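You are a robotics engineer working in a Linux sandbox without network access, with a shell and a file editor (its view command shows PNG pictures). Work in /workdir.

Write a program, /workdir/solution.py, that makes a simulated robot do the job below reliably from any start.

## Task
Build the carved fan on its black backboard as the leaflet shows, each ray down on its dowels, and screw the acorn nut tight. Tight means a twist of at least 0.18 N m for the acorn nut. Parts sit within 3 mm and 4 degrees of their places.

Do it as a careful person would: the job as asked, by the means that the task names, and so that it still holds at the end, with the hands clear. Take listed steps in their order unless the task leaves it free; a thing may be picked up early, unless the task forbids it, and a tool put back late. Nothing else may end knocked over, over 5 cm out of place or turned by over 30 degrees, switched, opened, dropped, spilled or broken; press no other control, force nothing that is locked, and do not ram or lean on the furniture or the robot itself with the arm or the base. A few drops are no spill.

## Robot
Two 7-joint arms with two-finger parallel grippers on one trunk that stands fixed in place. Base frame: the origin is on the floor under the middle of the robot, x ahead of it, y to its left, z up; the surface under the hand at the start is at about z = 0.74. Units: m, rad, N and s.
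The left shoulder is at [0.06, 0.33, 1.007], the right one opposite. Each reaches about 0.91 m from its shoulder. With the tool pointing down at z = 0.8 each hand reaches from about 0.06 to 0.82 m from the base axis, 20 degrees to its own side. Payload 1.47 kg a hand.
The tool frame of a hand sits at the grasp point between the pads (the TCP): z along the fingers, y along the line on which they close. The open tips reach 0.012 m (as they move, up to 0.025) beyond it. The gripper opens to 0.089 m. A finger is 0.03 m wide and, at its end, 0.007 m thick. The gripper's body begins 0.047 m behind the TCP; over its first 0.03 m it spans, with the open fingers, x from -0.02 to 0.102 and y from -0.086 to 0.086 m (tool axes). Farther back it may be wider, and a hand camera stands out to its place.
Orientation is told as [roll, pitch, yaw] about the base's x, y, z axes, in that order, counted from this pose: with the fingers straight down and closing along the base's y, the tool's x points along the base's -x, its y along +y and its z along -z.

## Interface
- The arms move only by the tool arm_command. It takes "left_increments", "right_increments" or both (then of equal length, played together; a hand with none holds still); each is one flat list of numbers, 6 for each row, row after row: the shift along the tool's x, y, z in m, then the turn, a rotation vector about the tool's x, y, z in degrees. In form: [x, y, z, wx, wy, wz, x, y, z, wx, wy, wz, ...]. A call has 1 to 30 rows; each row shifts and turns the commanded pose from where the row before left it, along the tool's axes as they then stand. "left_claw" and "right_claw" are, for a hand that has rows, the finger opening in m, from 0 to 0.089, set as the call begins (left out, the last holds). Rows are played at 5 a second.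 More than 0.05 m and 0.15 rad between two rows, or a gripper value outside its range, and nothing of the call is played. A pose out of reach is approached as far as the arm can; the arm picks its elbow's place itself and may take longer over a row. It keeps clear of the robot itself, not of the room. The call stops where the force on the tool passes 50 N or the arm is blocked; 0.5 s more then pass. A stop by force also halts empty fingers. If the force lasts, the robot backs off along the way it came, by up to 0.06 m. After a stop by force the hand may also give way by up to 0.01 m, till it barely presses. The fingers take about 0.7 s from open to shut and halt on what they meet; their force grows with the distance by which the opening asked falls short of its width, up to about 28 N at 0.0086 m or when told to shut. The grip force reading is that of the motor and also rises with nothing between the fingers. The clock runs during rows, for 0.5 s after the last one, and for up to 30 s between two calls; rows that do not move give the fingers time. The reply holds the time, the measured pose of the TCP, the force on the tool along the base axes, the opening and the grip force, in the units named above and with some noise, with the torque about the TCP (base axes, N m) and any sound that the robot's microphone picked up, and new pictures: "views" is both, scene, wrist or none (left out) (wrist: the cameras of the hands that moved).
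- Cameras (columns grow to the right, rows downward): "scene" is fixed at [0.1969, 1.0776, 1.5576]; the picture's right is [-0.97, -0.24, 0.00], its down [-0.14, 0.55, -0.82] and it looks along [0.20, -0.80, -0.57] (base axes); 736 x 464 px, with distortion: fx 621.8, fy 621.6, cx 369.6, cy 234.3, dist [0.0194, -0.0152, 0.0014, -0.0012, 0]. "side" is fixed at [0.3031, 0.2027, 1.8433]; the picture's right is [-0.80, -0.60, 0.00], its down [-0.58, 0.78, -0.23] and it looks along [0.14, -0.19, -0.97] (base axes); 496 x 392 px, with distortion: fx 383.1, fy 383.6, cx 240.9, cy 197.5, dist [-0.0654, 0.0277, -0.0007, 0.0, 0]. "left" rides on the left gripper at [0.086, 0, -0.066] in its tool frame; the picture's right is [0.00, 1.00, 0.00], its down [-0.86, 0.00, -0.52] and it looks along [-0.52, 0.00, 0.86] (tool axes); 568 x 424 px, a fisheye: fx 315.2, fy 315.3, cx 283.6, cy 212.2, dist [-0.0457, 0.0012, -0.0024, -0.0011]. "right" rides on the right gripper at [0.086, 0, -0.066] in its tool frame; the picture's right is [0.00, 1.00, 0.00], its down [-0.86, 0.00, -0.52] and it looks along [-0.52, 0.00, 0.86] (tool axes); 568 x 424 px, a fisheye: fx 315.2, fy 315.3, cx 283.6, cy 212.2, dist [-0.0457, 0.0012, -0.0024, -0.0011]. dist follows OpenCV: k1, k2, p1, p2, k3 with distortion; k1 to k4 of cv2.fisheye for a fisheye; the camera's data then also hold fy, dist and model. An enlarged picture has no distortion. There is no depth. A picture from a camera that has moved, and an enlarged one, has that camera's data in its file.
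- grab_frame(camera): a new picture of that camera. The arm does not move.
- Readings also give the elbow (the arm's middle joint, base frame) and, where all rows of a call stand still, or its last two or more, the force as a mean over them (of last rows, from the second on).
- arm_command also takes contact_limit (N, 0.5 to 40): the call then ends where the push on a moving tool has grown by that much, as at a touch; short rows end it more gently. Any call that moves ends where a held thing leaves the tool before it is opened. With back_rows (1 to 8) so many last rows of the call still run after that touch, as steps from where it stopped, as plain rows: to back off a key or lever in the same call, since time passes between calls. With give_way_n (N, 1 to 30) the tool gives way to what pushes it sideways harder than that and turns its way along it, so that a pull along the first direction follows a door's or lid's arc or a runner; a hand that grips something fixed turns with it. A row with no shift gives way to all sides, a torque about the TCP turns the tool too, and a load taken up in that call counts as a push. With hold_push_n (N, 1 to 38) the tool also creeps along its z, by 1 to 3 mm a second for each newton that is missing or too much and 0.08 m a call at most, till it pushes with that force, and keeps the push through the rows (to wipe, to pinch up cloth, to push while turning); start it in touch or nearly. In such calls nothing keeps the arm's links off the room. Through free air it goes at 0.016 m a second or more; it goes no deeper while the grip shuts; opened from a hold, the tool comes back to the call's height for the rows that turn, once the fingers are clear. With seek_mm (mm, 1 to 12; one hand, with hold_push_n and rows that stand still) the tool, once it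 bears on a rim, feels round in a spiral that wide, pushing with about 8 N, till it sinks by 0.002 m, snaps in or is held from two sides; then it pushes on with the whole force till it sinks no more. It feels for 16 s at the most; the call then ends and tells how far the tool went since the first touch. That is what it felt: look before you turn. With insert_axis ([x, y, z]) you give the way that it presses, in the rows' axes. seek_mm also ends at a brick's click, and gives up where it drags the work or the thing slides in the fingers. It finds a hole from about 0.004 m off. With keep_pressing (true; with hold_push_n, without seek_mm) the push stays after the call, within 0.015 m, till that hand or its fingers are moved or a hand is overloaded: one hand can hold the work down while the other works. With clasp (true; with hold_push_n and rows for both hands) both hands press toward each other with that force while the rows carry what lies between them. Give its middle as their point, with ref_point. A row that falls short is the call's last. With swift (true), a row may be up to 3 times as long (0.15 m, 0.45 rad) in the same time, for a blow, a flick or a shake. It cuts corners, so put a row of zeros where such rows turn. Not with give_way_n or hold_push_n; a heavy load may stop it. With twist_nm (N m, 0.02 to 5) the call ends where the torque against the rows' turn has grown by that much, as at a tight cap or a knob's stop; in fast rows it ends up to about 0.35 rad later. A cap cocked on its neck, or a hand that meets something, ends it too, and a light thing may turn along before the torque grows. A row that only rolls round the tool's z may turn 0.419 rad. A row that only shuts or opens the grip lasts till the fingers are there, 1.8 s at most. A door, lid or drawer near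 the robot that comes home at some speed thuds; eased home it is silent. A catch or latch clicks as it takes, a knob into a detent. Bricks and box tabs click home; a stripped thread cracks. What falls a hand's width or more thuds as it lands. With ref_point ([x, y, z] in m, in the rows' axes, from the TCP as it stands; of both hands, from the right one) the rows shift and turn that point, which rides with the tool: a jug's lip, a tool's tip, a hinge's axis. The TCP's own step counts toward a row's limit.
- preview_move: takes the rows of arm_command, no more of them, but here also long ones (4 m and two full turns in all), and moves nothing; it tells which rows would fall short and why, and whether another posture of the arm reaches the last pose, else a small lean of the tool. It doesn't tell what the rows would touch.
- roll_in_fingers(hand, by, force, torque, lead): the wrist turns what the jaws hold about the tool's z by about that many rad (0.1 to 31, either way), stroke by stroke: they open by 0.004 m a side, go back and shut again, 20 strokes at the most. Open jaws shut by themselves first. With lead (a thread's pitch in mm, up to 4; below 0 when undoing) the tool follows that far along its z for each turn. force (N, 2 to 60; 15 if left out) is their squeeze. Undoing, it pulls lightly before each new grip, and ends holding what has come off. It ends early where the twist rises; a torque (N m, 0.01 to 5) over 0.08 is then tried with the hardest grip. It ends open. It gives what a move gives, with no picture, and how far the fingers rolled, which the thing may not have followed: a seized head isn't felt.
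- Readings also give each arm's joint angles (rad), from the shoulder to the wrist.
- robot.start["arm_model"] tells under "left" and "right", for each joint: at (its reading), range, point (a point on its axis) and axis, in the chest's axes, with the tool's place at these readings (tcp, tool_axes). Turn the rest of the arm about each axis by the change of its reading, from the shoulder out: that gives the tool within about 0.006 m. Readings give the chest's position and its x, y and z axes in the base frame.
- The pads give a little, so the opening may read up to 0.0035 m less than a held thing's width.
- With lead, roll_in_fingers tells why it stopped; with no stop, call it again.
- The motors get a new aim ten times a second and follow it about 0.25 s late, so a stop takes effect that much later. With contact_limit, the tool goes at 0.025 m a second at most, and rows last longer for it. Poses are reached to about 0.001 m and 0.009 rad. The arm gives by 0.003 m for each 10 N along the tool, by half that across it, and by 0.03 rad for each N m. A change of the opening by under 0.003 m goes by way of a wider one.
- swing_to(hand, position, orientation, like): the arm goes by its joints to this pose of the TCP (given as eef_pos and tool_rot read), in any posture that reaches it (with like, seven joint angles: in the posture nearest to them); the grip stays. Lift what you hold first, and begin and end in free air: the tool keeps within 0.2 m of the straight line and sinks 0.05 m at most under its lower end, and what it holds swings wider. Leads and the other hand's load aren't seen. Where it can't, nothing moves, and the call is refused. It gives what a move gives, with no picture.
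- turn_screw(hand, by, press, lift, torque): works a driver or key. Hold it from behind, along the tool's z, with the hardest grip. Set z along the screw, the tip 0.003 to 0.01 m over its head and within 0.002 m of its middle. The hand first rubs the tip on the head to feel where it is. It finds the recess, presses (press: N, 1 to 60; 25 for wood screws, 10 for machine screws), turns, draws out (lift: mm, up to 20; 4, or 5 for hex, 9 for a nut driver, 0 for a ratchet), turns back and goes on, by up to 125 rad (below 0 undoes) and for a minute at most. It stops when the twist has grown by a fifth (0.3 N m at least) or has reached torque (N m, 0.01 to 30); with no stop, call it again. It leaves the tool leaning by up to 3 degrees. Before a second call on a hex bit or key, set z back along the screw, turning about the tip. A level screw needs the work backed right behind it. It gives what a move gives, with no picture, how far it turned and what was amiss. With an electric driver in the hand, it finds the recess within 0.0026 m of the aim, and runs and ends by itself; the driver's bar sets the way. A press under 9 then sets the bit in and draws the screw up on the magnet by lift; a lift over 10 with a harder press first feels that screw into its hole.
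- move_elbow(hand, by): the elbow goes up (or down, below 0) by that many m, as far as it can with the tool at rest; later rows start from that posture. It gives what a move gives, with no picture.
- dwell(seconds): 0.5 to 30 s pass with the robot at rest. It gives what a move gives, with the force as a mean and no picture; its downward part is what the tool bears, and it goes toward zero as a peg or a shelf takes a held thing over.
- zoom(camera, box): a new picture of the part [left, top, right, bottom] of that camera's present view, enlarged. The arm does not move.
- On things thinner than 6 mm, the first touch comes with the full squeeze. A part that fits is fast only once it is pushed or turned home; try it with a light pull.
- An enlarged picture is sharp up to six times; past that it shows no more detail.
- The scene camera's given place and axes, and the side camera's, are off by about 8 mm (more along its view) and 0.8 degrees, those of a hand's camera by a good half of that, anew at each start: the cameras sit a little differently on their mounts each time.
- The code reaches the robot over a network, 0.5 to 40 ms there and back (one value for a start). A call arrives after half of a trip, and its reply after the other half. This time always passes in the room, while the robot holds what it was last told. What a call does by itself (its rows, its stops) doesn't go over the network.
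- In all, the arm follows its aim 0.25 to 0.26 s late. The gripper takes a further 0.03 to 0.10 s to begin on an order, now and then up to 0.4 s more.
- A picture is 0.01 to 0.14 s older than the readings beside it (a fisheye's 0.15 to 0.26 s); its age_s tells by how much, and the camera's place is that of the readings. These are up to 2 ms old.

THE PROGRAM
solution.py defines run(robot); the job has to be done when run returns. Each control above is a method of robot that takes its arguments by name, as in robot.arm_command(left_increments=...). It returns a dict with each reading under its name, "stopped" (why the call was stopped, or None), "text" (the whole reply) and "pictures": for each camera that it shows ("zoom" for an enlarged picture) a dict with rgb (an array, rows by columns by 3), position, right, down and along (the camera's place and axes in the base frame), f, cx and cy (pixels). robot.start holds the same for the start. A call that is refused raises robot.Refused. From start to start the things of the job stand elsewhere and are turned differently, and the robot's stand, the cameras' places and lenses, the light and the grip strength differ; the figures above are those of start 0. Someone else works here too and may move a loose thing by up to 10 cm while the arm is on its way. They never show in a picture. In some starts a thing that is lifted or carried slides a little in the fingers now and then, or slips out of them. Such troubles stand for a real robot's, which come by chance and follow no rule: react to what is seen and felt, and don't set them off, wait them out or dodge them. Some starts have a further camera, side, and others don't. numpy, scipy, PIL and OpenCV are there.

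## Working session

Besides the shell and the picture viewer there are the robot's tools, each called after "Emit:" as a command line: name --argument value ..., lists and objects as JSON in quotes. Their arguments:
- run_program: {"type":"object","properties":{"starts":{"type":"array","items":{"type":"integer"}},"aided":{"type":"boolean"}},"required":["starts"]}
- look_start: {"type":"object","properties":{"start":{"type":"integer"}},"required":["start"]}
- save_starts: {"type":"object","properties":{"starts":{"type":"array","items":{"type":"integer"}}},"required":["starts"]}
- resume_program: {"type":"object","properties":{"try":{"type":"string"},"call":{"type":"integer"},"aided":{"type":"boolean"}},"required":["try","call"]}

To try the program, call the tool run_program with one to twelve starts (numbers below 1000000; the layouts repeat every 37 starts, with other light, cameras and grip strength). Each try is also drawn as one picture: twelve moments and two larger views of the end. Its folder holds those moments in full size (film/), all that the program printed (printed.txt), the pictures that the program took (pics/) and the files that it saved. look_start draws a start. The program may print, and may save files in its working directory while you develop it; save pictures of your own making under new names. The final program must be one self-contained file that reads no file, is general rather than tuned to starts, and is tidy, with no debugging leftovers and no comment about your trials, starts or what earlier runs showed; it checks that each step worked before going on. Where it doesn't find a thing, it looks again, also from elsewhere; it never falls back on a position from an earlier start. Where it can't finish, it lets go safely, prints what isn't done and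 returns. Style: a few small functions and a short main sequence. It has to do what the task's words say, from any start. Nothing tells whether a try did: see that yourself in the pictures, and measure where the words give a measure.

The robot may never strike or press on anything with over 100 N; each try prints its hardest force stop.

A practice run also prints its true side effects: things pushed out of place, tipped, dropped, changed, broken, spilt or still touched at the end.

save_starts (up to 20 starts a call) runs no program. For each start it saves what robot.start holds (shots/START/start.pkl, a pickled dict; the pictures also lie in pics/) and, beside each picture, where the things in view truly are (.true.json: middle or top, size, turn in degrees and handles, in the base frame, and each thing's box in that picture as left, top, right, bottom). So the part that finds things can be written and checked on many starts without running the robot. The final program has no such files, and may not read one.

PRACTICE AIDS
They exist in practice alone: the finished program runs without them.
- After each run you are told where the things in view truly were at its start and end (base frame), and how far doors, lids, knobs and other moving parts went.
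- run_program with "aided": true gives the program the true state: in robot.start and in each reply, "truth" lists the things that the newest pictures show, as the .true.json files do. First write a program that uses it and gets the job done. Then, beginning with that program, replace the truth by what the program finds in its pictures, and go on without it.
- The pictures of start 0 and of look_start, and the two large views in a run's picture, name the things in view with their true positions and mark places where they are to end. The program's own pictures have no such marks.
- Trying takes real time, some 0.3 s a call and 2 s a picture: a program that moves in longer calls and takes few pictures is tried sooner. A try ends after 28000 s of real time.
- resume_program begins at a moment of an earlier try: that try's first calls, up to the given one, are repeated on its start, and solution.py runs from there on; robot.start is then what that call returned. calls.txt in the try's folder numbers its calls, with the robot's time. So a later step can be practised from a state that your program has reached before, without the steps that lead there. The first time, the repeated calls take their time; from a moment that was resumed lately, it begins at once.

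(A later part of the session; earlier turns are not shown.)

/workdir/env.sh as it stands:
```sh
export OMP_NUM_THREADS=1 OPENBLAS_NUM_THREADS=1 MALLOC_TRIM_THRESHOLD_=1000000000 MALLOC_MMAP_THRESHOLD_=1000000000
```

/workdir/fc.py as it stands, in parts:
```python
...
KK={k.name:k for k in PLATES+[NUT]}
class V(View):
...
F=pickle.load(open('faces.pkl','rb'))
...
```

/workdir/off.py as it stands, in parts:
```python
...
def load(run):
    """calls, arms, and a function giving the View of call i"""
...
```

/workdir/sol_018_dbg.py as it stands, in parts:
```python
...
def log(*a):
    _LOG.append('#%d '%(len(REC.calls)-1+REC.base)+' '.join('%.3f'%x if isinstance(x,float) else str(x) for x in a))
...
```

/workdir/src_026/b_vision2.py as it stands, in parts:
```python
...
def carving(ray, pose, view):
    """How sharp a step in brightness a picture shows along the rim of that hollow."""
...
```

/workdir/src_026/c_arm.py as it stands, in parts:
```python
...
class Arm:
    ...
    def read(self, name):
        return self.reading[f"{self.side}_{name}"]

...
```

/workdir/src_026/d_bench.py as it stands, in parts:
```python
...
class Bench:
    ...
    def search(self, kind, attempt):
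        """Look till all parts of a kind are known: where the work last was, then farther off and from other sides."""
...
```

```bash
cd /workdir && sed -n 899,1230p solution.py
```

```text
class Bench:
    """What is known of the work: the board, its places and the parts that still lie about."""

    def __init__(self, robot):
        self.arms = [Arm(robot, side) for side in ("left", "right")]
        self.steps = leaflet()
        self.slots = [slot for step in self.steps for slot in step]
        self.ready = []              # the arms whose cameras are calibrated
        self.board, self.parts = None, []
        self.plain = np.zeros(MAP_SIZE[::-1], np.uint8)      # where the pictures show nothing but known parts
        self.seen_on_table = []
        self.letdowns = []           # bodies of parts that were expected in vain
        self.last_seen = None        # the place of the part in work

    @property
    def middle(self):
        return apply(self.board, BOARD_CENTRE)

    @property
    def boss(self):
        return apply(self.board, BOSS)

    def board_bodies(self):
        bodies = [BOARD_PLATE, BOSS]
        for slot in self.slots:
            bodies += [apply(slot.pose, slot.kind.solid)] if slot.filled else slot.pegs()
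        return [apply(self.board, body) for body in bodies]

    def bodies(self, but):
        return self.board_bodies() + [part.body for part in self.parts if part is not but]

    def work_area(self):
        """The map of the table between the board and all parts that were seen."""
        return covered([np.vstack([apply(self.board, BOARD_PLATE), *self.seen_on_table])])

    def touches_board(self, part):
        return overlap(part.body, apply(self.board, BOARD_PLATE), 0)

    def use(self, arm):
        for other in self.arms:
            if other is not arm:
                other.park()

    def nearest_arm(self, point):
        return min(self.ready or self.arms, key=lambda arm: norm(arm.shoulder - point))

    def watch(self, arm, point, distance, swivel=np.pi, slant=0.0, across=np.eye(3)[:2]):
        """Bring an arm's camera to bear on a point. Tells whether it can."""
        pose = arm.viewpoint(point, distance, swivel, slant, across)
        if pose is not None:
            self.use(arm)
            arm.rise()
            arm.unwind()
            arm.travel(pose, opening=None if arm.load else OPEN)
        return pose is not None

    def overviews(self, points, swivel=np.pi):
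        """Wide pictures of some points of the table, one after the other."""
        for point in points:
            arm = self.nearest_arm(point)
            if self.watch(arm, point, 0.3, swivel):
                yield point, arm.look()

    def locate_board(self, first):
        """Find the board roughly: in some first pictures, else from elsewhere."""
        points = [apply(turn(z=angle * DEG), [0.62, 0, TABLE]) for angle in (0, 30, -30, 60, -60)]
        for views in itertools.chain([first], ([view] for _, view in self.overviews(points))):
            score, pose = find_board(views)
            if score > 0.4:
                self.board = pose
                return
        raise Trouble("the backboard was not found")

    def calibrate(self, arm, least):
        """Learn from pictures of the board how the camera really sits on the hand. Tells whether
        they bear out enough of its outlines; they don't if it was moved in between."""
        views = []
        for swivel, slant, aside in ((110, 25, 0), (180, 5, 0.09), (180, 40, 0), (180, 5, -0.09), (250, 25, 0)):
            point = self.middle + apply(turn(z=heading(self.middle - arm.shoulder)), [0, aside, 0])
            if self.watch(arm, point, 0.21, swivel * DEG, slant * DEG):
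                views.append(arm.zoom(apply(self.board, BOARD_PLATE)))
        if len(views) < 3:
            return False
        rough = self.board

        def placed(change):
            return nudged(rough, np.r_[change[6:9], 0, 0, change[9]], BOARD_CENTRE)

        def to_camera(change, view):
            return inverse(view.tool @ nudged(arm.stated_mount, change, np.zeros(3))) @ placed(change)

        fit = fit_edges(board_edges(self.slots), views, to_camera, [0.005] * 3 + [0.008] * 3 + [0.02, 0.02, 0.003, 0.1],
                        (30, 20, 12, 8, 5, 3, 3, 2, 1, 0.6))
        if fit.outline > least:
            arm.mount, self.board = nudged(arm.stated_mount, fit.change, np.zeros(3)), placed(fit.change)
            self.ready.append(arm)
        return fit.outline > least

    def fit_board(self, view, hidden_by, guess=None, wide=False):
        """The board's pose from one picture. If the fit is good, its place on the table is kept."""
        spread, spans = (4, 4, 1, 0.2, 0.2, 2), (6, 4, 3, 2, 1, 0.6)
        if wide:
            spread, spans = (20, 20, 1, 0.2, 0.2, 6), (20, 12, 8, 5, 3, 3, 2, 1, 0.6)
        fit = fit_pose(board_edges(self.slots), [view], self.board if guess is None else guess, BOARD_CENTRE,
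                       spread, spans, hidden_by)
        if fit.good and (fit.count > 150 or not wide):
            self.board = shift(*fit.pose[:2, 3], self.board[2, 3]) @ turn(z=heading(fit.pose[:2, 0]))
        return fit

    def follow_board(self, arm):
        """Find the board anew from farther off, in case that it has moved."""
        for swivel, aside in ((180, 0), (140, 0.1), (220, -0.1)):
            if self.watch(arm, self.middle + [0, aside, 0], 0.28, swivel * DEG):
                view = arm.zoom(ring(0.22, *self.middle[[2, 0, 1]]))
                for guess in (self.board, find_board([view])[1]):
                    fit = self.fit_board(view, arm.load_bodies(), guess, wide=True)
                    if fit.good:
                        return

    def credible(self, part):
        """Whether a part that a picture suggests was seen well enough, and could be where it seems to be."""
        doubt = 0.07 * sum(overlap(part.body, body) for body in self.letdowns)
        filled = [slot for slot in self.slots if slot.filled]
        solids = [BOARD_PLATE, BOSS] + [apply(slot.pose, slot.kind.solid) for slot in filled]
        x, y, z = apply(inverse(self.board), part.place)
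        beneath = relief(solids, np.array([x, y]) - 4 * MM, (9, 9), MM, -BOARD_THICKNESS).min()
        seated = any(norm([x, y, z] - apply(slot.pose, slot.kind.centre)) < 0.015 for slot in filled)
        return part.merit > 1.4 + doubt and z > beneath - 3 * MM and not seated

    def note(self, view, middle, heights=(0.006,), on_edge=()):
        """Bring the board's place and the list of loose parts up to date from a picture round a point."""
        watched = [part for part in self.parts if norm(part.place[:2] - middle[:2]) < 0.02]
        if norm(middle - self.middle) < 0.3:
            fit = self.fit_board(view, [part.body for part in self.parts], wide=True)
            if fit.missed > max(100, 3 * fit.count):
                self.follow_board(view.arm)
        kinds = [*on_edge, *(slot.kind for slot in self.slots if not slot.filled)]
        found = find_parts(view, middle, kinds, heights, watched, self.credible)
        self.parts = distinct(found + [part for part in self.parts if part not in watched])
        self.seen_on_table += [part.body for part in found if part.merit > 1.8]
        rgb, seen = view.plan(MAP_CORNER, MAP_SIZE, MAP_PIXEL, TABLE)
        colours = cv2.GaussianBlur(np.log(rgb + 20), None, 1.0)
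        around = cv2.circle(np.zeros_like(self.plain), np.int32((middle[:2] - MAP_CORNER) / MAP_PIXEL), 120, 1, -1)
        seen = cv2.erode(seen & around, np.ones((7, 7))) > 0
        bare = cv2.morphologyEx(colours, cv2.MORPH_GRADIENT, np.ones((3, 3))).max(2) < 0.13
        self.plain[seen] = (bare | (room(~covered([part.body for part in self.parts])) < 0.018))[seen]

    def vacant(self, kind):
        return [slot for slot in self.slots if slot.kind is kind and not slot.filled]

    def loose(self, kind):
        """The parts of a kind that lie about, the best seen first and no more than are needed."""
        parts = sorted((part for part in self.parts if part.kind.upright is kind), key=lambda part: -part.merit)
        return parts[:len(self.vacant(kind))]

    def lacks(self, kind):
        return len(self.loose(kind)) < len(self.vacant(kind))

    def lookouts(self, depths, sides):
        frame = shift(*self.middle[:2], TABLE) @ turn(z=heading(self.middle))
        return [apply(frame, [depth, side, 0]) for side in sides for depth in depths]

    def survey(self):
        """Find the board, calibrate each camera on it and look over the table on that arm's side."""
        self.locate_board([View(arm.lens, arm) for arm in self.arms])
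        for arm in sorted(self.arms, key=lambda arm: norm(arm.shoulder - self.middle)):
            for least in (0.8, 0.7, 0.5):
                if norm(arm.shoulder - self.middle) > 0.9 or self.calibrate(arm, least):
                    break
                self.locate_board([view for _, view in self.overviews(self.lookouts((0.05, -0.1), [0]))])
        if not self.ready:
            raise Trouble("the backboard could not be made out closely")
        self.last_seen = self.middle
        side = self.ready[-1].outward
        points = self.lookouts((0.1, -0.1), [side * 0.45, side * 0.22])
        points += self.lookouts([-0.12], [0]) + self.lookouts((-0.1, 0.1), [-side * 0.22, -side * 0.45])
        for point, view in self.overviews(points):
            self.note(view, point)

    def search(self, kind, attempt):
        """Look till all parts of a kind are known: where the work last was, then farther off and from other sides."""
        near = np.r_[self.last_seen[:2], TABLE]
        points = [near] + self.lookouts((-0.22, -0.05, 0.13), np.arange(-3, 4) * 0.21)
        points.sort(key=lambda point: norm(point - near))
        for swivel in np.roll((120, 180, 240), -attempt):
            for point, view in self.overviews(points, swivel * DEG):
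                heights = (0.006, 0.028, 0.048) if norm(point - self.middle) < 0.3 else (0.006,)
                self.note(view, point, heights, UPSET.get(kind, [])[:1])
                if not self.lacks(kind):
                    return
        raise Trouble(f"a {kind.name} was not found")


# ---------------------------------------------------------------- choosing how to take a part

RELEASE = 6 * MM                 # by which the fingers open to let go
REGRIP_COST = 2.5
SPARE_COST = 2.0                 # of a grip that is only good for lifting a part out of a tight place
HAND = [[0.115, 0, -0.047], [0, 0.07, -0.047], [0, -0.07, -0.047]]       # its outermost points in the tool's frame
WRIST = [[0.06, 0, -0.17], [0.12, 0, -0.27], [-0.06, 0, -0.27]]


@dataclass
class Move:
    cost: float
    arm: Arm
    pick: np.ndarray             # the tool's pose as the fingers shut
    opening: float               # of the fingers on the way there
    held: np.ndarray             # the part's pose in the tool's frame after that
    drop: np.ndarray = None      # the tool's pose for putting it down, where it needs a new grip


def grips(kind):
    """Ways to hold a part: their costs, the places gripped, and the tool's poses seen from there."""
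    nut, options = kind is NUT, []
    tips = 5 * MM if nut else max(2 * MM, kind.height - 12 * MM)
    pitches = range(-15, 36, 5) if kind in PLATES else range(-20, 51, 10)
    spare = [x for x in np.arange(94 * MM, kind.solid[:, 0].max() - 3 * MM, 8 * MM)
             if abs(x - kind.grips).min() > 5 * MM]
    for x, flip, pitch in itertools.product([*kind.grips, *spare], (0, 180)[:2 - nut], pitches):
        place = shift(x, 0, kind.height / 2) @ turn(z=(flip + 90 * (kind is HUB)) * DEG)
        corner = np.sign(pitch) * 15 * MM
        tool = (shift(corner * (abs(pitch) / 45 - 1), 0, tips - kind.height / 2) @ turn(x=np.pi)
                @ turn(y=pitch * DEG) @ shift(corner, 0, -tip_depth(kind.width)))
        cost = abs(x - kind.grips[0]) / 0.06 + abs(pitch) / 50 + (pitch < 0) * 0.2 + flip / 600 * (kind is not HUB)
        options.append((cost + SPARE_COST * (x in spare), place, tool))
    return [np.array(column) for column in zip(*options)]


def liberties(kind, hemmed_in):
    """Ways to come at a part askew, for the fingers to put right: cost, turn, opening and lost depth.
    A nut that is put down a little tipped rights itself; one that stays on its side is only brought nearer."""
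    if kind is NUT:
        return [(abs(tip) / 15, turn(z=spin * DEG) @ turn(y=tip * DEG), kind.width + 0.014, 0)
                for spin in range(0, 360, 15) for tip in (0, 25, -25, 90, -90)]
    options = []
    for play, roll, yaw in itertools.product((6, 3), (0, 6, -6, 12, -12), (0, 15, -15, 30, -30)):
        opening = kind.width / np.cos(yaw * DEG) + (30 * np.tan(abs(yaw) * DEG) + 2 * play) * MM
        cost = (6 - play) / 6 + abs(roll) / 12 + abs(yaw) / (2 if hemmed_in else 15)
        if opening < OPEN:
            options.append((cost, turn(z=yaw * DEG) @ turn(x=roll * DEG), opening, kind.width / 2 * abs(roll) * DEG))
    return options


def effort(bench, arm, hand=HAND):
    """A function that gives the cost of reaching down to tool poses. Whatever is not seen to be bare
    outside the area of the work is taken to rise steeply, and the hand is kept off it."""
    clutter = cv2.morphologyEx(cv2.morphologyEx(1 - bench.plain, cv2.MORPH_CLOSE, disc(19)), cv2.MORPH_OPEN, disc(13))
    inside = room(clutter & ~bench.work_area())
    things = cv2.dilate(relief(bench.bodies(None), MAP_CORNER, MAP_SIZE, MAP_PIXEL, TABLE), disc(21))
    heights = np.maximum(TABLE + 0.06 * (inside > 0) + 1.7 * inside, things)

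    def cost(poses):
        points = np.insert(hand, 3, 1, axis=1) @ poses.swapaxes(-1, -2)
        cell = np.clip((points[..., :2] - MAP_CORNER) / MAP_PIXEL, 0, np.subtract(MAP_SIZE, 1)).astype(int)
        depth = (heights[cell[..., 1], cell[..., 0]] - points[..., 2]).max(-1)
        return arm.column_strain(poses) + np.clip(depth / 0.015, 0, 5)
    return cost


def intrusion(bodies, floor, middle, margin=1):
    """A function that tells how deep the hand reaches into some bodies at each of some tool poses."""
    corner = middle[:2] - 0.25
    heights = cv2.dilate(relief(bodies, corner, (500, 500), MM, floor), np.ones((2 * margin + 1, 2 * margin + 1)))

    def depth(poses, opening):
        grid = itertools.product(np.linspace(-0.015, 0.015, 7), (1, -1), (0, 0.0035, 0.007), (0, 0.008, 0.016, 0.024))
        fingers = [(x, side * (opening / 2 + out), tip_depth(opening) - back) for x, side, out, back in grid]
        hand = np.array(fingers + list(itertools.product((-0.025, 0.06, 0.105), (-0.03, 0, 0.03), [-0.042])))
        points = hand @ poses[:, :3, :3].transpose(0, 2, 1) + poses[:, None, :3, 3]
        return (sample(heights, (points[..., :2] - corner) / MM, floor) - points[..., 2]).max(1)
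    return depth


def pick_options(bench, part, arm):
    """For each grip, the best way for an arm to take a part as it lies."""
    costs, places, tools = grips(part.kind)
    depth = intrusion(bench.bodies(part), max(TABLE, part.body[:, 2].min()), part.place)
    moves, reaching = [Move(np.inf, arm, None, 0, None) for _ in costs], effort(bench, arm)
    for extra, skew, opening, lost in liberties(part.kind, bench.touches_board(part)):
        picks = part.pose @ places @ skew @ tools
        gripped = picks @ inverse(places @ tools)
        closing = np.arange(opening, part.kind.width + MM, -9 * MM).tolist() + [part.kind.width + 3 * MM]
        rise = np.maximum(np.max([depth(picks, width) for width in closing], axis=0) + 0.5 * MM, 0)
        picks[:, 2, 3] += rise
        total = costs + extra + rise / 0.003 + 2 * (1 + picks[:, 2, 2]) + reaching(picks)
        for index, cost in enumerate(np.where(rise + lost < 8.5 * MM, total, np.inf)):
            if cost < moves[index].cost:
                moves[index] = Move(cost, arm, picks[index], opening, inverse(picks[index]) @ gripped[index])
    return moves


def fouling(bench, seats, width, margin=1):
    """How deep the fingers reach into what is on the board, shut and letting go, at each of some tool poses."""
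    depth = intrusion(bench.board_bodies(), TABLE, bench.middle, margin)
    return np.maximum(depth(seats, width), depth(seats, width + RELEASE))


def seat_costs(bench, slot, kind, arm):
    """For each grip, what it costs an arm to set a part into its place or, if it is upset, to tip it over."""
    costs, places, tools = grips(kind)
    goal = bench.board @ slot.pose
    if kind is not slot.kind:
        return np.where((kind.rest @ places @ tools)[:, 2, 2] < -np.cos(MOST_LEAN), 0, np.inf)
    if slot.kind is NUT:
        upright = tools[:, 2, 2] < -0.999
        return np.where(upright, arm.strain(arm.posed(goal[:3, 3], (0, 0), np.pi)), np.inf)
    seats = goal @ places @ tools
    blocked, narrow = (fouling(bench, seats, slot.kind.width, margin) > 0 for margin in (1, 5))
    return np.where(blocked | (costs > SPARE_COST), np.inf, arm.column_strain(seats) + 0.4 * narrow)


def seating(board, slot, arm):
    """The tool's pose that has the held part in its place; with the nut, it stands upright and free to roll."""
    place = board @ slot.pose
    if slot.kind is not NUT:
        return place @ inverse(arm.load.pose)
    upright = arm.posed(place[:3, 3], (0, 0), np.pi)
    return shift(*(place - upright @ arm.load.pose)[:3, 3]) @ upright


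def suits(bench, arm, seat):
    """Whether the part can go down to its place as it now sits in the fingers."""
    return fouling(bench, seat[None], arm.opening)[0] < 2 * MM


def free_spots(bench, part):
    """The best poses for laying a part on the table, with costs for a want of room and for a long reach."""
    wanted = 0.022 if part.kind in PLATES else 0.06 if part.kind is NUT else 0.035
    space = room(~covered(bench.bodies(part)))
    crowding = 3 * np.clip(1 - space / wanted, 0, 1) + 2 * np.clip(1 - 2 * room(bench.plain) / wanted, 0, 1)
    crowding[(space < 0.012) | ~bench.work_area()] = 99
```

```bash
cd /workdir && sed -n 1230,1530p solution.py
```

```text
    crowding[(space < 0.012) | ~bench.work_area()] = 99
    places = np.argwhere(crowding[::8, ::8].T < 99) * 8 * MAP_PIXEL + MAP_CORNER
    distance = np.min([norm(places - arm.shoulder[:2]) for arm in bench.ready], axis=0)
    probes, spots, costs = rim_probes(part.kind.upright)[0], [], []
    for angle in range(0, 360, 30):
        pose = shift(z=TABLE) @ turn(z=angle * DEG) @ shift(*-part.kind.centre[:2])
        cost = sample(crowding, (places[:, None] + apply(pose, probes)[:, :2] - MAP_CORNER) / MAP_PIXEL).max(1)
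        cost += 20 * np.maximum(distance - 0.66, 0) + norm(places - bench.middle[:2])
        for index in np.argsort(cost)[:min(40, (cost < 99).sum())]:
            spots.append(shift(*places[index]) @ pose)
            costs.append(cost[index])
    return np.reshape(spots, (-1, 4, 4)), np.array(costs)


def resting_pose(bench, arm):
    """The tool's pose that sets the held part down on a free spot near by; None if there is none."""
    spots, costs = free_spots(bench, arm.load)
    drops = spots @ arm.load.kind.rest @ inverse(arm.load.pose)
    costs = costs + effort(bench, arm, HAND + WRIST)(drops) + norm(drops[:, :3, 3] - arm.pose[:3, 3])
    return drops[costs.argmin()] if np.isfinite(costs).any() else None


def ways_out(bench, part, arm):
    """Short shifts along the table, those first that bring a part most into the open and within reach."""
    bodies = [body for body in bench.bodies(part) if body[:, 2].max() > part.body[:, 2].min() + 3 * MM]
    space = np.minimum(room(~covered(bodies)), 0.015) * (0.5 + 0.5 * bench.work_area())
    ways = apply(turn(z=heading(part.pose[:2, 0])), ring(0.035, 0, corners=8))
    clear = [sample(np.float32(space), ((part.body + share * ways[:, None])[..., :2] - MAP_CORNER) / MAP_PIXEL).mean(1)
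             for share in (0.3, 0.6, 1)]
    return ways[np.argsort(np.maximum(norm((part.place + ways - arm.shoulder)[:, :2]), 0.7) - np.sum(clear, 0))]


def plan_move(bench, part, slot, arms):
    """How one of some arms takes a part: for its place or, where no grip suits both ends, for a free spot."""
    seats = {arm: seat_costs(bench, slot, part.kind, arm) for arm in bench.ready}
    picks = {arm: pick_options(bench, part, arm) for arm in arms}
    moves = [replace(move, cost=move.cost + seat) for arm in arms for move, seat in zip(picks[arm], seats[arm])
             if part.kind is not NUT or np.isfinite(move.cost) and move.pick[2, 2] < -0.999 and part.pose[2, 2] > 0.99]
    if min((move.cost for move in moves), default=np.inf) > REGRIP_COST:
        costs, places, tools = grips(part.kind)
        spots, crowding = free_spots(bench, part)
        drops = spots[:, None] @ places @ tools
        strains = {arm: effort(bench, arm)(drops) for arm in bench.ready}
        onward = np.min([(strains[arm] + costs + seats[arm]).min(1) for arm in bench.ready], axis=0)
        onward += REGRIP_COST + crowding
        for arm in arms if len(spots) else []:
            for move, drop, total in zip(picks[arm], drops.swapaxes(0, 1), strains[arm].T + onward):
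                moves.append(replace(move, cost=move.cost + total.min(), drop=drop[total.argmin()]))
    best = min(moves, key=lambda move: move.cost, default=None)
    return best if best and np.isfinite(best.cost) else None


# ---------------------------------------------------------------- taking and placing

def choose(bench, slot):
    """The part for a place and the move that takes it: one that has fallen onto the board,
    else the one that suits this place and its twin best."""
    parts = list(filter(bench.touches_board, bench.loose(slot.kind))) or bench.loose(slot.kind)
    slots = bench.vacant(slot.kind)[:len(parts)]
    moves = [[plan_move(bench, part, place, bench.ready) for part in parts] for place in slots]
    best = linear_sum_assignment([[move.cost if move else 99 for move in row] for row in moves])[1][0]
    return parts[best], moves[0][best]


def examine(bench, slot, attempt):
    """Look closely at the part for a place, from its side and from where it would be taken.
    Returns the arm that looked and the part, which is None if it wasn't there."""
    known, move = choose(bench, slot)
    arm = move.arm if move else bench.nearest_arm(known.place)
    slant = ((42, 50) if known.kind.width < 0.02 else (8, 22))[attempt % 2] * DEG
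    bench.watch(arm, known.place, 0.21, arm.stance(move.pick)[1] if move else np.pi, slant, known.pose[:3, 1:2].T)
    views = [arm.zoom(ring(0.1, *known.place[[2, 0, 1]]))]
    bench.note(views[0], known.place, [known.place[2] - known.kind.centre[2] - TABLE])
    alike = [part for part in bench.parts if part.kind.upright is slot.kind]
    part = next((part for part in alike if overlap(part.body, known.body)), None)
    move = part and plan_move(bench, part, slot, [arm])
    if move and not arm.travel(lifted(move.pick, 0.05), opening=move.opening + 0.02):
        views.append(arm.zoom(part.body))
    fit = part and best_fit(part, views, 24)
    there = fit and fit.merit > 1.3
    if there or not attempt:
        bench.last_seen = known.place
    if not there:
        bench.letdowns.append(known.body)
        return arm, None
    part.pose = fit.pose
    if slot.kind in RAYS:
        part.kind, part.pose = as_it_lies(slot.kind, part.pose @ part.kind.frame, views)
    elif part.kind is NUT and part.pose[2, 2] > np.cos(13 * DEG):
        part.pose = shift(*part.place - NUT.centre)
    return arm, part


def take(bench, slot, attempt):
    """Grip the part for a place. Returns the move that was made, or None."""
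    arm, part = examine(bench, slot, attempt)
    move = part and plan_move(bench, part, slot, [arm])
    if move and reach_down(arm, move):
        arm.squeeze(0)
        arm.load = Part(part.kind, inverse(arm.pose) @ lifted(arm.pose @ move.held, (move.pick - arm.pose)[2, 3]))
        if arm.holding:
            bench.parts.remove(part)
            return move
        let_go(arm, move.opening)
    if part and attempt:
        drag(bench, arm, part, attempt)
    return None


def drag(bench, arm, part, attempt):
    """Draw a part that the fingers can't get round into the open, with their shut tips on its back."""
    costs, places, tools = grips(part.kind)
    spins = np.array([turn(z=angle * DEG) for angle in (0, 45, -45, 90, -90)])[:, None]
    presses = lifted(part.pose @ places @ spins @ tools, part.kind.height)
    costs = costs + 1 - spins[..., 0, 0] + effort(bench, arm)(presses)
    press, way = presses.reshape(-1, 4, 4)[costs.argmin()], ways_out(bench, part, arm)[attempt // 2 % 3]
    arm.rise()
    if costs.min() < np.inf and not arm.travel(lifted(press, 0.03), opening=0):
        if arm.glide([lifted(press, -0.022)], 0.003, contact_limit=3):
            arm.glide([shift(*way) @ arm.pose], 0.005, hold_push_n=3)
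        arm.glide([lifted(arm.pose, 0.03)], 0.01)


def reach_down(arm, move):
    """Lower the open fingers round a part, gently. Tells whether they got deep enough."""
    if gap(arm.aim, lifted(move.pick, 0.05)) > 0.025 and arm.travel(lifted(move.pick, 0.05)):
        return False
    arm.glide([lifted(move.pick, 0.025)], 0.015, opening=move.opening)
    unloaded = np.array(arm.read("wrist_torque"))
    touched = arm.glide([lifted(move.pick, 0.012), move.pick], 0.004, contact_limit=5)
    if touched and 4.5 * MM < (arm.pose - move.pick)[2, 3] < 9.5 * MM:
        step_off(arm, move, unloaded)
        touched = arm.glide([move.pick], 0.002, contact_limit=5)
    deep = (arm.pose - move.pick)[2, 3] < 5.5 * MM
    if touched:
        arm.play([lifted(arm.aim, MM)])
    return deep


def step_off(arm, move, unloaded):
    """One finger stands on an edge beside the part: feel which, and shove the part away from the edge with it."""
    height = (arm.pose - move.pick)[2, 3]
    arm.play([lifted(arm.aim, -2 * MM)] * 3)
    across = arm.aim[:3, 1] * [1, 1, 0]
    side = np.sign((arm.read("wrist_torque") - unloaded) @ np.cross(across, [0, 0, 1]))
    move.pick = shift(*-0.014 * side * across) @ move.pick
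    arm.play(line(lifted(arm.aim, MM), lifted(move.pick, height - MM), 0.002), contact_limit=8)


def let_go(arm, opening):
    arm.squeeze(opening)
    arm.load = None


def put_down(bench, move):
    """Lay the held part on the table, to be taken anew; if it has slipped out, note where."""
    arm = move.arm
    for drop in (move.drop, resting_pose(bench, arm), move.pick):
        if drop is not None and arm.holding and not arm.travel(lifted(drop, max(drop[2, 3] - TABLE, 0.03))):
            arm.glide([lifted(drop, -0.01)], 0.003, contact_limit=3)
            if arm.pose[2, 3] < drop[2, 3] + 0.018:
                break
    bench.last_seen = apply(arm.pose, arm.load.place)
    if not arm.holding:
        print(f"The {arm.load.kind.name} slipped out of the fingers.")
    let_go(arm, arm.load.kind.width + (0.016 if arm.holding else 0))
    arm.glide([arm.pose @ shift(z=-0.03)], 0.01)


def sight(bench, arm, slot):
    """Measure the held part and the board in one picture. Returns the tool's pose for seating it, or None."""
    kind, held = slot.kind, arm.load.pose
    view = arm.zoom(np.vstack([*arm.load_bodies(), apply(bench.board @ slot.pose, kind.solid), bench.boss]))
    spread = (3, 1.5, 1.5, 1, 2, 0.1) if kind is NUT else (5, 1.5, 3, 1.5, 6, 4)
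    fits = [fit_pose(part_edges(kind, held), [view], arm.pose, np.array([0, 0, 0.018]), spread, spans)
            for spans in ((4, 2.5, 1.5, 1, 0.6), (12, 8, 5, 4, 2.5, 1.5, 1, 0.6))]
    part = max(fits, key=lambda fit: fit.merit)
    if not part.good:
        return None
    arm.load.pose = inverse(arm.pose) @ part.pose @ held
    board = bench.fit_board(view, arm.load_bodies())
    if not board.good:
        bench.follow_board(arm)
        return None
    return seating(board.pose, slot, arm)


def line_up(arm, slot, goal):
    """Bring the holes just over their dowels' tips. Tells whether the way there was free."""
    tips = STUD_TOP if slot.kind in (HUB, NUT) else max(body[:, 2].max() for body in slot.pegs())
    over = lifted(goal, tips - slot.kind.level + 3 * MM)
    holes = apply(arm.load.pose, slot.kind.marks)
    if arm.glide([lifted(goal, arm.pose[2, 3] - goal[2, 3]), over], 0.005, contact_limit=4):
        return False
    for _ in range(3):
        if norm((apply(arm.pose, holes) - apply(over, holes))[:, :2]).max() > 0.9 * MM:
            arm.glide([over], 0.001)
        else:
            break
    return True


def lower(arm, goal):
    """Move straight down till the part bears. Tells whether it is in its seat, or the nut on its stud."""
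    for limit in (5, 10):
        depth = arm.pose[2, 3] - goal[2, 3] + 3 * MM
        arm.play(line(arm.aim, lifted(arm.aim, -depth), 0.002), contact_limit=limit)
        height = arm.pose[2, 3] - goal[2, 3]
        if arm.load.kind is NUT:
            return height < 10 * MM
        if not 1.5 * MM < height < 7 * MM:
            break
    return height < 3.5 * MM


def seat(bench, arm, slot):
    """Set the held part onto its dowels, feeling about if they don't take it. Tells whether it went down."""
    beside, above = slot.offset(bench.board, arm.pose @ arm.load.pose)
    if beside < 4 * MM and above < (10 if slot.kind is NUT else 3) * MM:
        return True
    height = STUD_TOP - slot.kind.level + (0.022 if slot.kind is NUT else 0.01)
    for x, y in ((0, 0), (0, 0), (0, 0), (1.3, 0), (-1.3, 0), (0, 1.3), (0, -1.3)):
        hover = lifted(seating(bench.board, slot, arm), height)
        if gap(arm.aim, hover) < 0.06:
            arm.glide([lifted(arm.pose, max(hover[2, 3] - arm.pose[2, 3], 0)), hover], 0.006)
        elif arm.travel(hover):
            return False
        goal = sight(bench, arm, slot) if arm.holding else None
        if not arm.holding or goal is not None and not suits(bench, arm, goal):
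            return False
        if goal is not None and line_up(arm, slot, goal @ shift(x * MM, y * MM)) and lower(arm, goal):
            return arm.holding
    return False


def measure(bench, arm, slot):
    """Look at a part that was let go in its place. Returns its height over its seat, infinite if it isn't there."""
    body = apply(bench.board @ slot.pose, slot.kind.solid)
    view = arm.zoom(np.vstack([body, bench.boss]))
    board = bench.fit_board(view, [body])
    spread = (0.5, 0.5, 4, 1, 1, 0.1) if slot.kind is NUT else (2, 2, 4, 3, 3, 2)
    fit = fit_part(Part(slot.kind, board.pose @ slot.pose), [view], spread, (4, 2.5, 1.5, 1, 0.6))
    beside, above = slot.offset(board.pose, fit.pose)
    bench.last_seen = body.mean(0)
    return above if fit.outline > 0.5 and beside < 3 * MM else np.inf


def draw_back(arm):
    arm.glide([lifted(arm.pose, 0.045)], 0.012)
    arm.glide([shift(*-0.04 * arm.aim[:2, 0]) @ raised(arm.aim)], 0.02, opening=OPEN)


def release(bench, arm, slot):
    """Let go of a seated part and draw back. Tells whether it lies down in its place."""
    let_go(arm, arm.opening + RELEASE)
    draw_back(arm)
    return measure(bench, arm, slot) < 3 * MM


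def screw(bench, arm, slot):
    """Turn the nut down its stud, looking between the turns. Tells whether it ended tight on the hub."""
    grip_height, arm.load = arm.load.pose[2, 3], None
    for by, twist in ((6, 0.27), (15, 0.27), (12, 0.27), (6, 0.27), (4, 0.26), (4, 0.24), (6, 0.22), (12, 0.21)):
        tight = arm.roll(by, twist)
        above = measure(bench, arm, slot)
        if above == np.inf or tight and above < 2.5 * MM:
            draw_back(arm)
            return above < np.inf
        point = apply(bench.board @ slot.pose, [0, 0, above + grip_height])
        arm.glide([arm.posed(point, (0, 0), arm.stance(arm.pose)[1])], 0.001)
    raise Trouble("the acorn nut did not come tight")


def fill(bench, slot):
    """Fetch a part and set it into its place, as often as it takes."""
    for attempt in range(20):
        if attempt or bench.lacks(slot.kind):
            bench.search(slot.kind, attempt)
        move = take(bench, slot, attempt)
        try:
            if move and move.drop is None and move.arm.load.kind is slot.kind and seat(bench, move.arm, slot):
                slot.filled = (screw if slot.kind is NUT else release)(bench, move.arm, slot)
        finally:
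            if move and move.arm.load:
                put_down(bench, move)
        if slot.filled:
            return
    raise Trouble(f"the {slot.kind.name} could not be set in its place")


def run(robot):
    bench = Bench(robot)
    try:
        bench.survey()
        for slot in bench.slots:
            fill(bench, slot)
    except (Trouble, robot.Refused) as trouble:
        missing = ", ".join(slot.kind.name for slot in bench.slots if not slot.filled)
        print(f"Stopped: {trouble}. Not in place: {missing}.")
    with suppress(robot.Refused):
        bench.use(None)
```

```bash
cd /workdir && grep -n "#D" src/*.py | cut -c1-220 | head -40; ls runs | tail -22; cat off.py | head -60
```

```text
src/b_vision2.py:136:    log("  face", squareness[front] * 10, np.array([carving(ray, sides[front], view) for view in views]) * 20)  #D
src/c_arm.py:130:        log("short of", self.side, goal[:3, 3] * 1000, self.pose[:3, 3] * 1000, self.overstretched, self.joints)  #D
src/d_bench.py:118:        log("calibrated", arm.side, len(views), fit.change * 1000, fit.outline, fit.count)  #D
src/d_bench.py:142:                    log("  follow board %.2f %d" % (fit.outline, fit.count), fit.change * ([1000] * 3 + [1 / DEG] * 3))  #D
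src/d_bench.py:161:            log("  note board %.2f %d" % (fit.outline, fit.count), fit.change * ([1000] * 3 + [1 / DEG] * 3))  #D
src/d_bench.py:216:                log("  search", kind.name, point, [(str(p.place * 1000), "%.2f" % p.merit) for p in self.parts if p.kind.upright is kind])  #D
src/e_plan.py:131:    log("   fouling %.1f strain %.2f" % (1000 * fouling(bench, seat[None], arm.opening)[0], arm.strain(seat)))  #D
src/f_act.py:18:    log("take", slot.kind.name, slot.angle, arm.side, known.place * 1000, *(("cost %.1f" % move.cost, "STAGE" * (move.drop is not None)) if move else ["NO MOVE STAGE"]), "UPSET" * (known.kind is not slot.
src/f_act.py:33:        log("  not there", fit and fit.merit)  #D
src/f_act.py:36:    log("  fit %.2f %.2f" % (fit.outline, fit.holes), apply(fit.pose, part.kind.centre) * 1000, "tilt %.0f" % (np.arccos(fit.pose[2, 2]) / DEG), "views", len(views))  #D
src/f_act.py:52:        log("  grip %.1f" % (arm.opening * 1000), "pitch %.0f" % (np.arcsin(inverse(move.held)[2, 0]) / DEG), "flip" * int(move.held[0, 0] < -0.1), "cost %.1f open %.0f" % (move.cost, move.opening * 1000)
src/f_act.py:73:            log("  DRAG", way * 1000, (arm.pose - press)[:3, 3] * 1000, arm.read("wrist_force"))  #D
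src/f_act.py:84:    log("  down", (arm.pose[:3, 3] - move.pick[:3, 3]) * 1000, "touched" * bool(touched))  #D
src/f_act.py:88:        log("  down again", (arm.pose[:3, 3] - move.pick[:3, 3]) * 1000, "touched" * bool(touched))  #D
src/f_act.py:101:    log("  step off", across * side, (arm.read("wrist_torque") - unloaded) @ np.cross(across, [0, 0, 1]), arm.read("wrist_force"))  #D
src/f_act.py:120:    log("  put down" if arm.holding else "  LOST", bench.last_seen * 1000, arm.opening)  #D
src/f_act.py:135:    log("  sight part %.2f %.2f" % (part.outline, part.holes), part.change * ([1000] * 3 + [1 / DEG] * 3))  #D
src/f_act.py:140:    log("        board %.2f %d" % (board.outline, board.count), board.change * ([1000] * 3 + [1 / DEG] * 3))  #D
src/f_act.py:155:        log("   aim %.2f" % (1000 * norm((apply(arm.pose, holes) - apply(over, holes))[:, :2]).max()))  #D
src/f_act.py:169:        log("  lowered", (arm.pose[:3, 3] - goal[:3, 3]) * 1000, rotation_vector(arm.pose @ inverse(goal)) / DEG, arm.reading[f"{arm.side}_wrist_force"], arm.reading[f"{arm.side}_wrist_torque"])  #D
src/f_act.py:205:    log("  inspect %.2f %.2f board %.2f %d" % (fit.outline, fit.holes, board.outline, board.count), np.array([beside, above]) * 1000, board.change * ([1000] * 3 + [1 / DEG] * 3))  #D
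src/f_act.py:228:        log("   tool", (arm.pose - bench.board @ slot.pose)[:3, 3] * 1000, grip_height * 1000, np.array(arm.stance(arm.pose)[0]) / DEG, "board", bench.board[:3, 3] * 1000, heading(bench.board[:2, 0]) / D
src/f_act.py:256:    BENCH.append(bench)  #D
src/f_act.py:259:        log("survey: missing", [kind.name for kind in PLATES + [NUT] if bench.lacks(kind)], len(bench.parts))  #D
024_start43
024_start48
024_start57
024_start58
024_start63
024_start69
024_start70
024_start71
024_start73
025_start10
025_start14
025_start2
026_start111
026_start112
026_start115
026_start116
026_start119
026_start120
026_start123
026_start124
026_start126
026_start129
import pickle,json,time,glob,sys
exec(''.join(open(f).read() for f in sorted(glob.glob('/workdir/src/*.py'))))
def log(*a): print(*a)
BENCH=[]
np.set_printoptions(precision=2,suppress=True,linewidth=200)
class R:
    class Refused(Exception): pass
def robot_of(s):
    r=R(); r.start=pickle.load(open(f'/workdir/shots/{s}/start.pkl','rb')); return r
def draw(view,edges,pose,span=0.001,scale=2,hidden_by=(),im=None):
    if im is None:
        im=np.clip(view.rgb*1.0,0,255); im=(im/255)**0.7*255; im[view.blind>0]=im[view.blind>0]*.7+[60,0,0]
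        im=cv2.resize(im.astype(np.uint8),None,fx=scale,fy=scale,interpolation=cv2.INTER_CUBIC)
    tc=inverse(view.pose)@pose
    rows,goal,pixel,found=match_edges(edges,view,tc,span,hidden_by)
    if len(rows):
        px=view.pixels(apply(tc,rows[:,:3]))
        for p,g,f in zip(px,goal,found):
            q=lambda a:tuple(np.round((a+.5)*scale-.5).astype(int))
            if f: cv2.circle(im,q(g),0,(255,255,0),-1)
            cv2.circle(im,q(p),1,(0,255,0) if f else (255,0,0),-1)
    return im
def save(im,n='a'): cv2.imwrite(f'/workdir/v/{n}.png',np.ascontiguousarray(im[:,:,::-1]))
def grid(ims,c):
    h=max(i.shape[0] for i in ims); w=max(i.shape[1] for i in ims)
    ims=[np.pad(i,((0,h-i.shape[0]),(0,w-i.shape[1]),(0,0))) for i in ims]
    while len(ims)%c: ims.append(ims[0]*0)
    return np.vstack([np.hstack(ims[i:i+c]) for i in range(0,len(ims),c)])
def truth(s):
    T={}
    for c in ['scene','left','right','side']:
        try: d=json.load(open(f'/workdir/shots/{s%37}/pics/000_{c}.true.json'))
        except: continue
        for t in d['things']: T[(t['name'],tuple(t['centre']))]=t
    return list(T.values())
def unslim(r):
    if r.get('pictures'):
        r=dict(r,pictures={c:dict(p,rgb=cv2.imdecode(p['rgb'],1)) if 'rgb' in p else p for c,p in r['pictures'].items()})
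    return r
def load(run):
    """calls, arms, and a function giving the View of call i"""
    C=pickle.load(open(f'/workdir/runs/{run}/calls.pkl','rb'))
    r=R(); r.start=unslim(C[0][2]); arms={h:Arm(r,h) for h in('left','right')}
    try:
        m,board=pickle.load(open(f'/workdir/runs/{run}/cal.pkl','rb'))[:2]; arms['left'].mount,arms['right'].mount=m
    except Exception: board=None
    def view(i):
        n,k,rep=C[i]; a=arms[k['camera']]
        a.reading=next(C[j][2] for j in range(i,-1,-1) if 'left_width' in C[j][2])
        return View(list(unslim(rep)['pictures'].values())[0],a)
    return C,arms,view,board
def bench_at(run,call=None):
    """the Bench as it was before a call"""
    C,arms,view,_=load(run); S=pickle.load(open(f'/workdir/runs/{run}/states.pkl','rb')); cal=pickle.load(open(f'/workdir/runs/{run}/cal.pkl','rb'))
    call=max(k for k in S if call is None or k<=call); st=S[call]
    b=Bench(arms['left'].robot); b.arms=list(arms.values()); b.board=st['board']; K={k.name:k for k in PLATES+[NUT]}; K.update({k.name+n:u for k in RAYS for n,u in zip(('/edge','/edge2','/down'),UPSET[k])})
    for s,f in zip(b.slots,st['filled']): s.filled=f
    b.parts=[Part(K[n],p,m) for n,p,m in st['parts']]; b.ready=[arms[s] for s in st['ready']]; b.plain,b.seen_on_table=cal[2:]
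    for a,l in zip(b.arms,st['loads']):
        a.load=l and Part(K[l[0]],l[1]); a.reading=next(C[j][2] for j in range(call-1,-1,-1) if 'left_width' in C[j][2]); a.aim=a.pose
```

```bash
cd /workdir && . env.sh && grep -h -B6 "  face" runs/026_start120/log.txt | grep -E "take|face" | cut -c1-110 | head -40; python - <<'E'
import re,glob
vals=[]
for f in sorted(glob.glob('runs/02[46]_start*/log.txt')):
    name=None
    for l in open(f):
        m=re.search(r'take (\w+ \w+)',l)
        if m: name=m.group(1)
        if '  face' in l:
            a=re.findall(r'\[([^\]]*)\]',l)
            sq=[float(x)/10 for x in a[0].split()]; cv=[float(x)/20 for x in a[1].split()]
            v=max([c for s,c in zip(sq,cv) if s>0.35] or [0])
            vals.append((v,name,f.split('/')[1]))
vals.sort()
print(len(vals)); print(vals[:25])
E
```

```text
#46 take shortest walnut ray 78 left [734.3 188.6 753.5] cost 0.3  
#49   face [9.4] [23.3]
#59 take shortest walnut ray 78 left [732.  195.5 754.7] cost 0.8  
#63   face [10.   9.2] [29.8 32.4]
#74 take shortest walnut ray -78 left [733.  125.7 754.2] cost 1.2  
#78   face [9.9 9.8] [22.4 34.3]
#92 take short walnut ray 52 left [759.3 282.2 753.8] cost 1.5  
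#94   face [9.5] [9.1]
#106 take short walnut ray -52 right [552.1  58.  752.8] cost 0.0  
#111   face [9.6 8.1] [22.9 19.6]
#122 take long walnut ray 26 left [586.5 249.1 757.5] cost 1.4  
#125   face [8.1] [16.4]
#138 take long walnut ray -26 right [489.  148.3 747. ] cost 1.2  
#143   face [9.2 8.8] [14.5 13.6]
#157 take longest walnut ray 0.000 left [575.2 296.2 755.9] cost 2.9  
#163   face [9.7 9.9] [21.3 31.8]
#185 take short lime ray 65 right [534.8 -96.9 746.4] NO MOVE STAGE 
#188   face [9.8] [5.6]
#200 take short lime ray -65 right [ 698.2 -336.9  751.5] cost 0.0  
#204   face [9.6 7.9] [18.8 14.3]
#213 take short lime ray -65 right [ 689.6 -359.1  754.6] cost 0.0  
#217   face [9.4 7.9] [21.2 16.4]
#228 take middle cherry ray 39 right [ 560.3 -274.6  751.7] cost 0.5  
#232   face [7.7 9. ] [17.5 15.8]
#244 take middle cherry ray -39 right [ 562.6 -337.8  755.7] cost 0.4  
#248   face [9.7 8.1] [19.1  9.7]
#256 take middle cherry ray -39 right [ 564.7 -336.2  752.9] cost 0.4  
#260   face [9.5 8.1] [18.  10.8]
#272 take long lime ray 13 right [ 571.  -399.5  754.1] cost 0.5  
#276   face [7.6 9.2] [22.5 18. ]
#287 take long lime ray -13 right [ 568.7 -493.1  752.6] cost 2.3  
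#291   face [9.8 8.9] [13.9 12.9]
293
[(0.18, 'longest walnut', '026_start124'), (0.18, 'longest walnut', '026_start124'), (0.195, 'longest walnut', '026_start124'), (0.27999999999999997, 'short lime', '026_start120'), (0.335, 'middle cherry', '024_start69'), (0.335, 'middle cherry', '026_start115'), (0.36, 'short lime', '024_start63'), (0.37, 'long lime', '024_start58'), (0.37, 'short walnut', '024_start57'), (0.38, 'long lime', '026_start124'), (0.385, 'short lime', '024_start63'), (0.39, 'long lime', '024_start63'), (0.40499999999999997, 'middle cherry', '026_start115'), (0.41500000000000004, 'long lime', '024_start57'), (0.41500000000000004, 'long lime', '024_start63'), (0.43, 'long lime', '026_start119'), (0.44000000000000006, 'shortest walnut', '024_start48'), (0.445, 'shortest walnut', '026_start129'), (0.45, 'middle cherry', '024_start57'), (0.45499999999999996, 'short walnut', '026_start120'), (0.45999999999999996, 'short lime', '026_start123'), (0.465, 'short walnut', '024_start58'), (0.465, 'shortest walnut', '024_start48'), (0.47000000000000003, 'long lime', '026_start112'), (0.47000000000000003, 'shortest walnut', '026_start129')]
```

```bash
cd /workdir && . env.sh && cat fc.py | head -50; ls t_face*; python - <<'E'
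import re,glob
vals=[]
for f in sorted(glob.glob('runs/02[2346]_start*/log.txt')):
    name=None
    for l in open(f):
        m=re.search(r'take (\w+ \w+)',l)
        if m: name=m.group(1); ups='UPSET' in l
        if '  face' in l:
            a=re.findall(r'\[([^\]]*)\]',l)
            if len(a)<2: continue
            sq=[float(x)/10 for x in a[0].split()]; cv=[float(x)/20 for x in a[1].split()]
            v=max([c for s,c in zip(sq,cv) if s>0.35] or [0])
            vals.append((round(v,3),name,f.split('/')[1],l.split()[0],[round(x,2) for x in sq],ups))
vals.sort()
print(len(vals))
for v in vals:
    if v[0]<0.36: print(v)
E
```

```text
exec(open('off.py').read())
KK={k.name:k for k in PLATES+[NUT]}
class V(View):
    pose=None
    def __init__(s,d):
        s.rgb=cv2.imdecode(d['rgb'],1).astype(np.float32); s.f=d['f']; s.centre=d['centre']; s.pose=d['pose']; s.blind=np.unpackbits(d['blind'])[:np.prod(d['shape'])].reshape(d['shape'])
F=pickle.load(open('faces.pkl','rb'))
def rect(v,pose,z=0.0135,px=0.00033,x0=.03,x1=.2,h=.02):
    X,Y=np.meshgrid(np.arange(x0,x1,px),np.arange(-h,h,px))
    P=np.dstack([X,Y,X*0+z]); return sample(v.rgb,v.pixels(apply(inverse(v.pose)@pose,P)))
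def enh(im):
    g=np.log(im.mean(2)+10); g=g-cv2.GaussianBlur(g,None,12); return np.dstack([np.clip(128+g*600,0,255)]*3).astype(np.uint8)
t_face.py
t_face0.py
t_face2.py
t_face3.py
532
(0, 'short walnut', '022_start6', '#169', [0.29, -0.14], True)
(0.035, 'long lime', '022_start12', '#546', [0.93], False)
(0.035, 'long lime', '022_start3', '#601', [0.82], False)
(0.04, 'long lime', '022_start12', '#561', [0.98, 0.89], False)
(0.04, 'long lime', '022_start3', '#655', [0.74, -0.03], True)
(0.04, 'short lime', '022_start12', '#334', [0.8], False)
(0.04, 'short lime', '022_start12', '#350', [0.97, 0.83], False)
(0.045, 'short lime', '022_start6', '#440', [0.88], False)
(0.05, 'long lime', '022_start3', '#589', [0.97, 0.89], False)
(0.05, 'short lime', '022_start6', '#459', [0.97, 0.84], False)
(0.055, 'middle cherry', '022_start3', '#500', [0.89], False)
(0.065, 'middle cherry', '022_start3', '#515', [0.95, 0.87], False)
(0.07, 'middle cherry', '022_start3', '#439', [0.91], False)
(0.07, 'middle cherry', '022_start3', '#456', [0.94, 0.78], False)
(0.07, 'short walnut', '022_start14', '#256', [0.96, 0.94], False)
(0.07, 'short walnut', '022_start6', '#119', [0.87], False)
(0.07, 'shortest walnut', '022_start12', '#95', [0.65, -0.08], True)
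(0.08, 'short walnut', '022_start6', '#185', [0.84, 0.89], False)
(0.095, 'shortest walnut', '022_start11', '#87', [0.62], True)
(0.115, 'long walnut', '022_start6', '#248', [0.85, 0.87], False)
(0.125, 'long walnut', '022_start3', '#219', [0.93], False)
(0.13, 'long walnut', '022_start6', '#233', [0.95], False)
(0.14, 'long walnut', '022_start3', '#234', [0.94, 0.87], False)
(0.17, 'longest walnut', '022_start3', '#279', [0.94], False)
(0.18, 'longest walnut', '026_start124', '#178', [0.97, 0.95], False)
(0.18, 'longest walnut', '026_start124', '#190', [0.7], False)
(0.195, 'longest walnut', '026_start124', '#163', [0.9], False)
(0.195, 'short lime', '022_start14', '#392', [0.93], False)
(0.22, 'short lime', '022_start14', '#438', [0.87], False)
(0.235, 'short lime', '022_start14', '#441', [0.92], False)
(0.24, 'short lime', '022_start14', '#398', [0.91], False)
(0.245, 'short lime', '022_start14', '#446', [0.87], False)
(0.25, 'short lime', '022_start14', '#403', [0.92], False)
(0.25, 'short lime', '022_start14', '#414', [0.93], False)
(0.255, 'short lime', '022_start14', '#479', [0.87], False)
(0.255, 'short lime', '022_start14', '#482', [0.9], False)
(0.26, 'short lime', '022_start14', '#451', [0.87], False)
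(0.27, 'short lime', '022_start14', '#409', [0.89], False)
(0.275, 'short lime', '022_start14', '#487', [0.92], False)
(0.28, 'short lime', '026_start120', '#188', [0.98], False)
(0.29, 'short lime', '022_start14', '#424', [0.87], False)
(0.305, 'short lime', '022_start14', '#427', [0.93], False)
(0.315, 'short lime', '022_start14', '#454', [0.93], False)
(0.335, 'middle cherry', '024_start69', '#254', [0.93, 0.88], False)
(0.335, 'middle cherry', '026_start115', '#207', [0.88, 0.87], False)
```

```bash
cd /workdir && . env.sh && cat t_face3.py | head -40; cat shw.py; python - <<'E'
exec(open('fc.py').read())
print(len(F), F[0].keys() if isinstance(F[0],dict) else [type(x) for x in F[0]])
E
```

```text
src=open('t_face.py').read().split('res=[]')[0]
import collections
for name,expr in (('lin','sample(v.rgb,px).mean(2)'),('sqrt','np.sqrt(sample(v.rgb,px).mean(2))*20')):
    exec(src.replace("np.log(sample(v.rgb,px).mean(2)+10)",expr))
    res=pickle.load(open('faces_res.pkl','rb')); T=collections.defaultdict(list)
    for i,r in res:
        f=F[i]; up=max(np.median(x[0]) for x in r)>.04
        k=KK[f['name'].split('/')[0]]; s=[np.median(carving(k,f['pose'],V(d))[0]) for d in f['views']]
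        T[k.name.split()[1],bool(up)].append([s[0],max(s)])
    for k in sorted(T):
        a=np.array(T[k]); print(name,k,len(a),'min',a.min(0),'5%',np.percentile(a,5,0),'med',np.median(a,0),'max',a.max(0))
    del F
"""python shw.py run:call ... : first zoom at/after call, with the known loose parts drawn"""
exec(open('off.py').read())
ims=[]
for a in sys.argv[1:]:
    run,call=a.split(':'); call=int(call); C=pickle.load(open(f'runs/{run}/calls.pkl','rb'))
    i=next(i for i in range(call,len(C)) if C[i][0]=='zoom' or i==call and C[i][0]=='grab_frame')
    b,C,view=bench_at(run,i+1); v=view(i); im=draw(v,part_edges(NUT),shift(z=-5),scale=1) if 0 else None
    im=((np.clip(v.rgb,0,255)/255)**.7*255).astype(np.uint8)
    for p in b.parts:
        px=v.pixels(apply(inverse(v.pose),p.body))
        if abs(px).max()<3000: cv2.polylines(im,[cv2.convexHull(px.round().astype(np.int32))],True,(0,255,0))
    if im.shape[1]>600: im=im[:,(im.shape[1]-568)//2:][:568,:568].copy()
    cv2.putText(im,f'{run} {i}',(5,15),0,.5,(255,0,0)); ims.append(im)
save(grid(ims,min(3,len(ims))))
323 dict_keys(['run', 'call', 'name', 'pose', 'views'])
```

```bash
cd /workdir && . env.sh && python - <<'E'
exec(open('fc.py').read())
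import collections
res=dict(pickle.load(open('faces_res.pkl','rb'))); T=collections.defaultdict(list)
for i,r in res.items():
    f=F[i]; up=max(np.median(x[0]) for x in r)>.04
    k=KK[f['name'].split('/')[0]]; s=[carving(k,f['pose'],V(d)) for d in f['views']]
    T[k.name,bool(up)].append(max(s))
for k in sorted(T):
    a=np.sort(T[k]); print(k,len(a),a[:3],a[-3:])
E
python shw.py 026_start120:186 022_start14:390 026_start124:161
```

```text
('long lime ray', True) 32 [0.39 0.4  0.45] [0.92 1.31 1.52]
('long walnut ray', False) 5 [0.12 0.12 0.12] [0.12 0.12 0.13]
('long walnut ray', True) 37 [0.37 0.64 0.67] [1.82 2.01 2.09]
('longest walnut ray', True) 17 [0.69 0.77 0.8 ] [1.36 1.46 1.57]
('middle cherry ray', False) 14 [0.06 0.06 0.06] [0.08 0.08 0.08]
('middle cherry ray', True) 34 [0.35 0.41 0.42] [1.03 1.22 1.36]
('short lime ray', False) 4 [0.05 0.05 0.05] [0.05 0.05 0.05]
('short lime ray', True) 21 [0.45 0.46 0.49] [0.89 0.93 1.81]
('short walnut ray', False) 24 [0.07 0.07 0.07] [0.09 0.09 0.09]
('short walnut ray', True) 65 [0.47 0.5  0.57] [1.41 2.1  2.31]
('shortest walnut ray', False) 6 [0.1  0.1  0.11] [0.11 0.12 0.12]
('shortest walnut ray', True) 64 [0.49 0.52 0.56] [1.47 1.7  1.98]
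```

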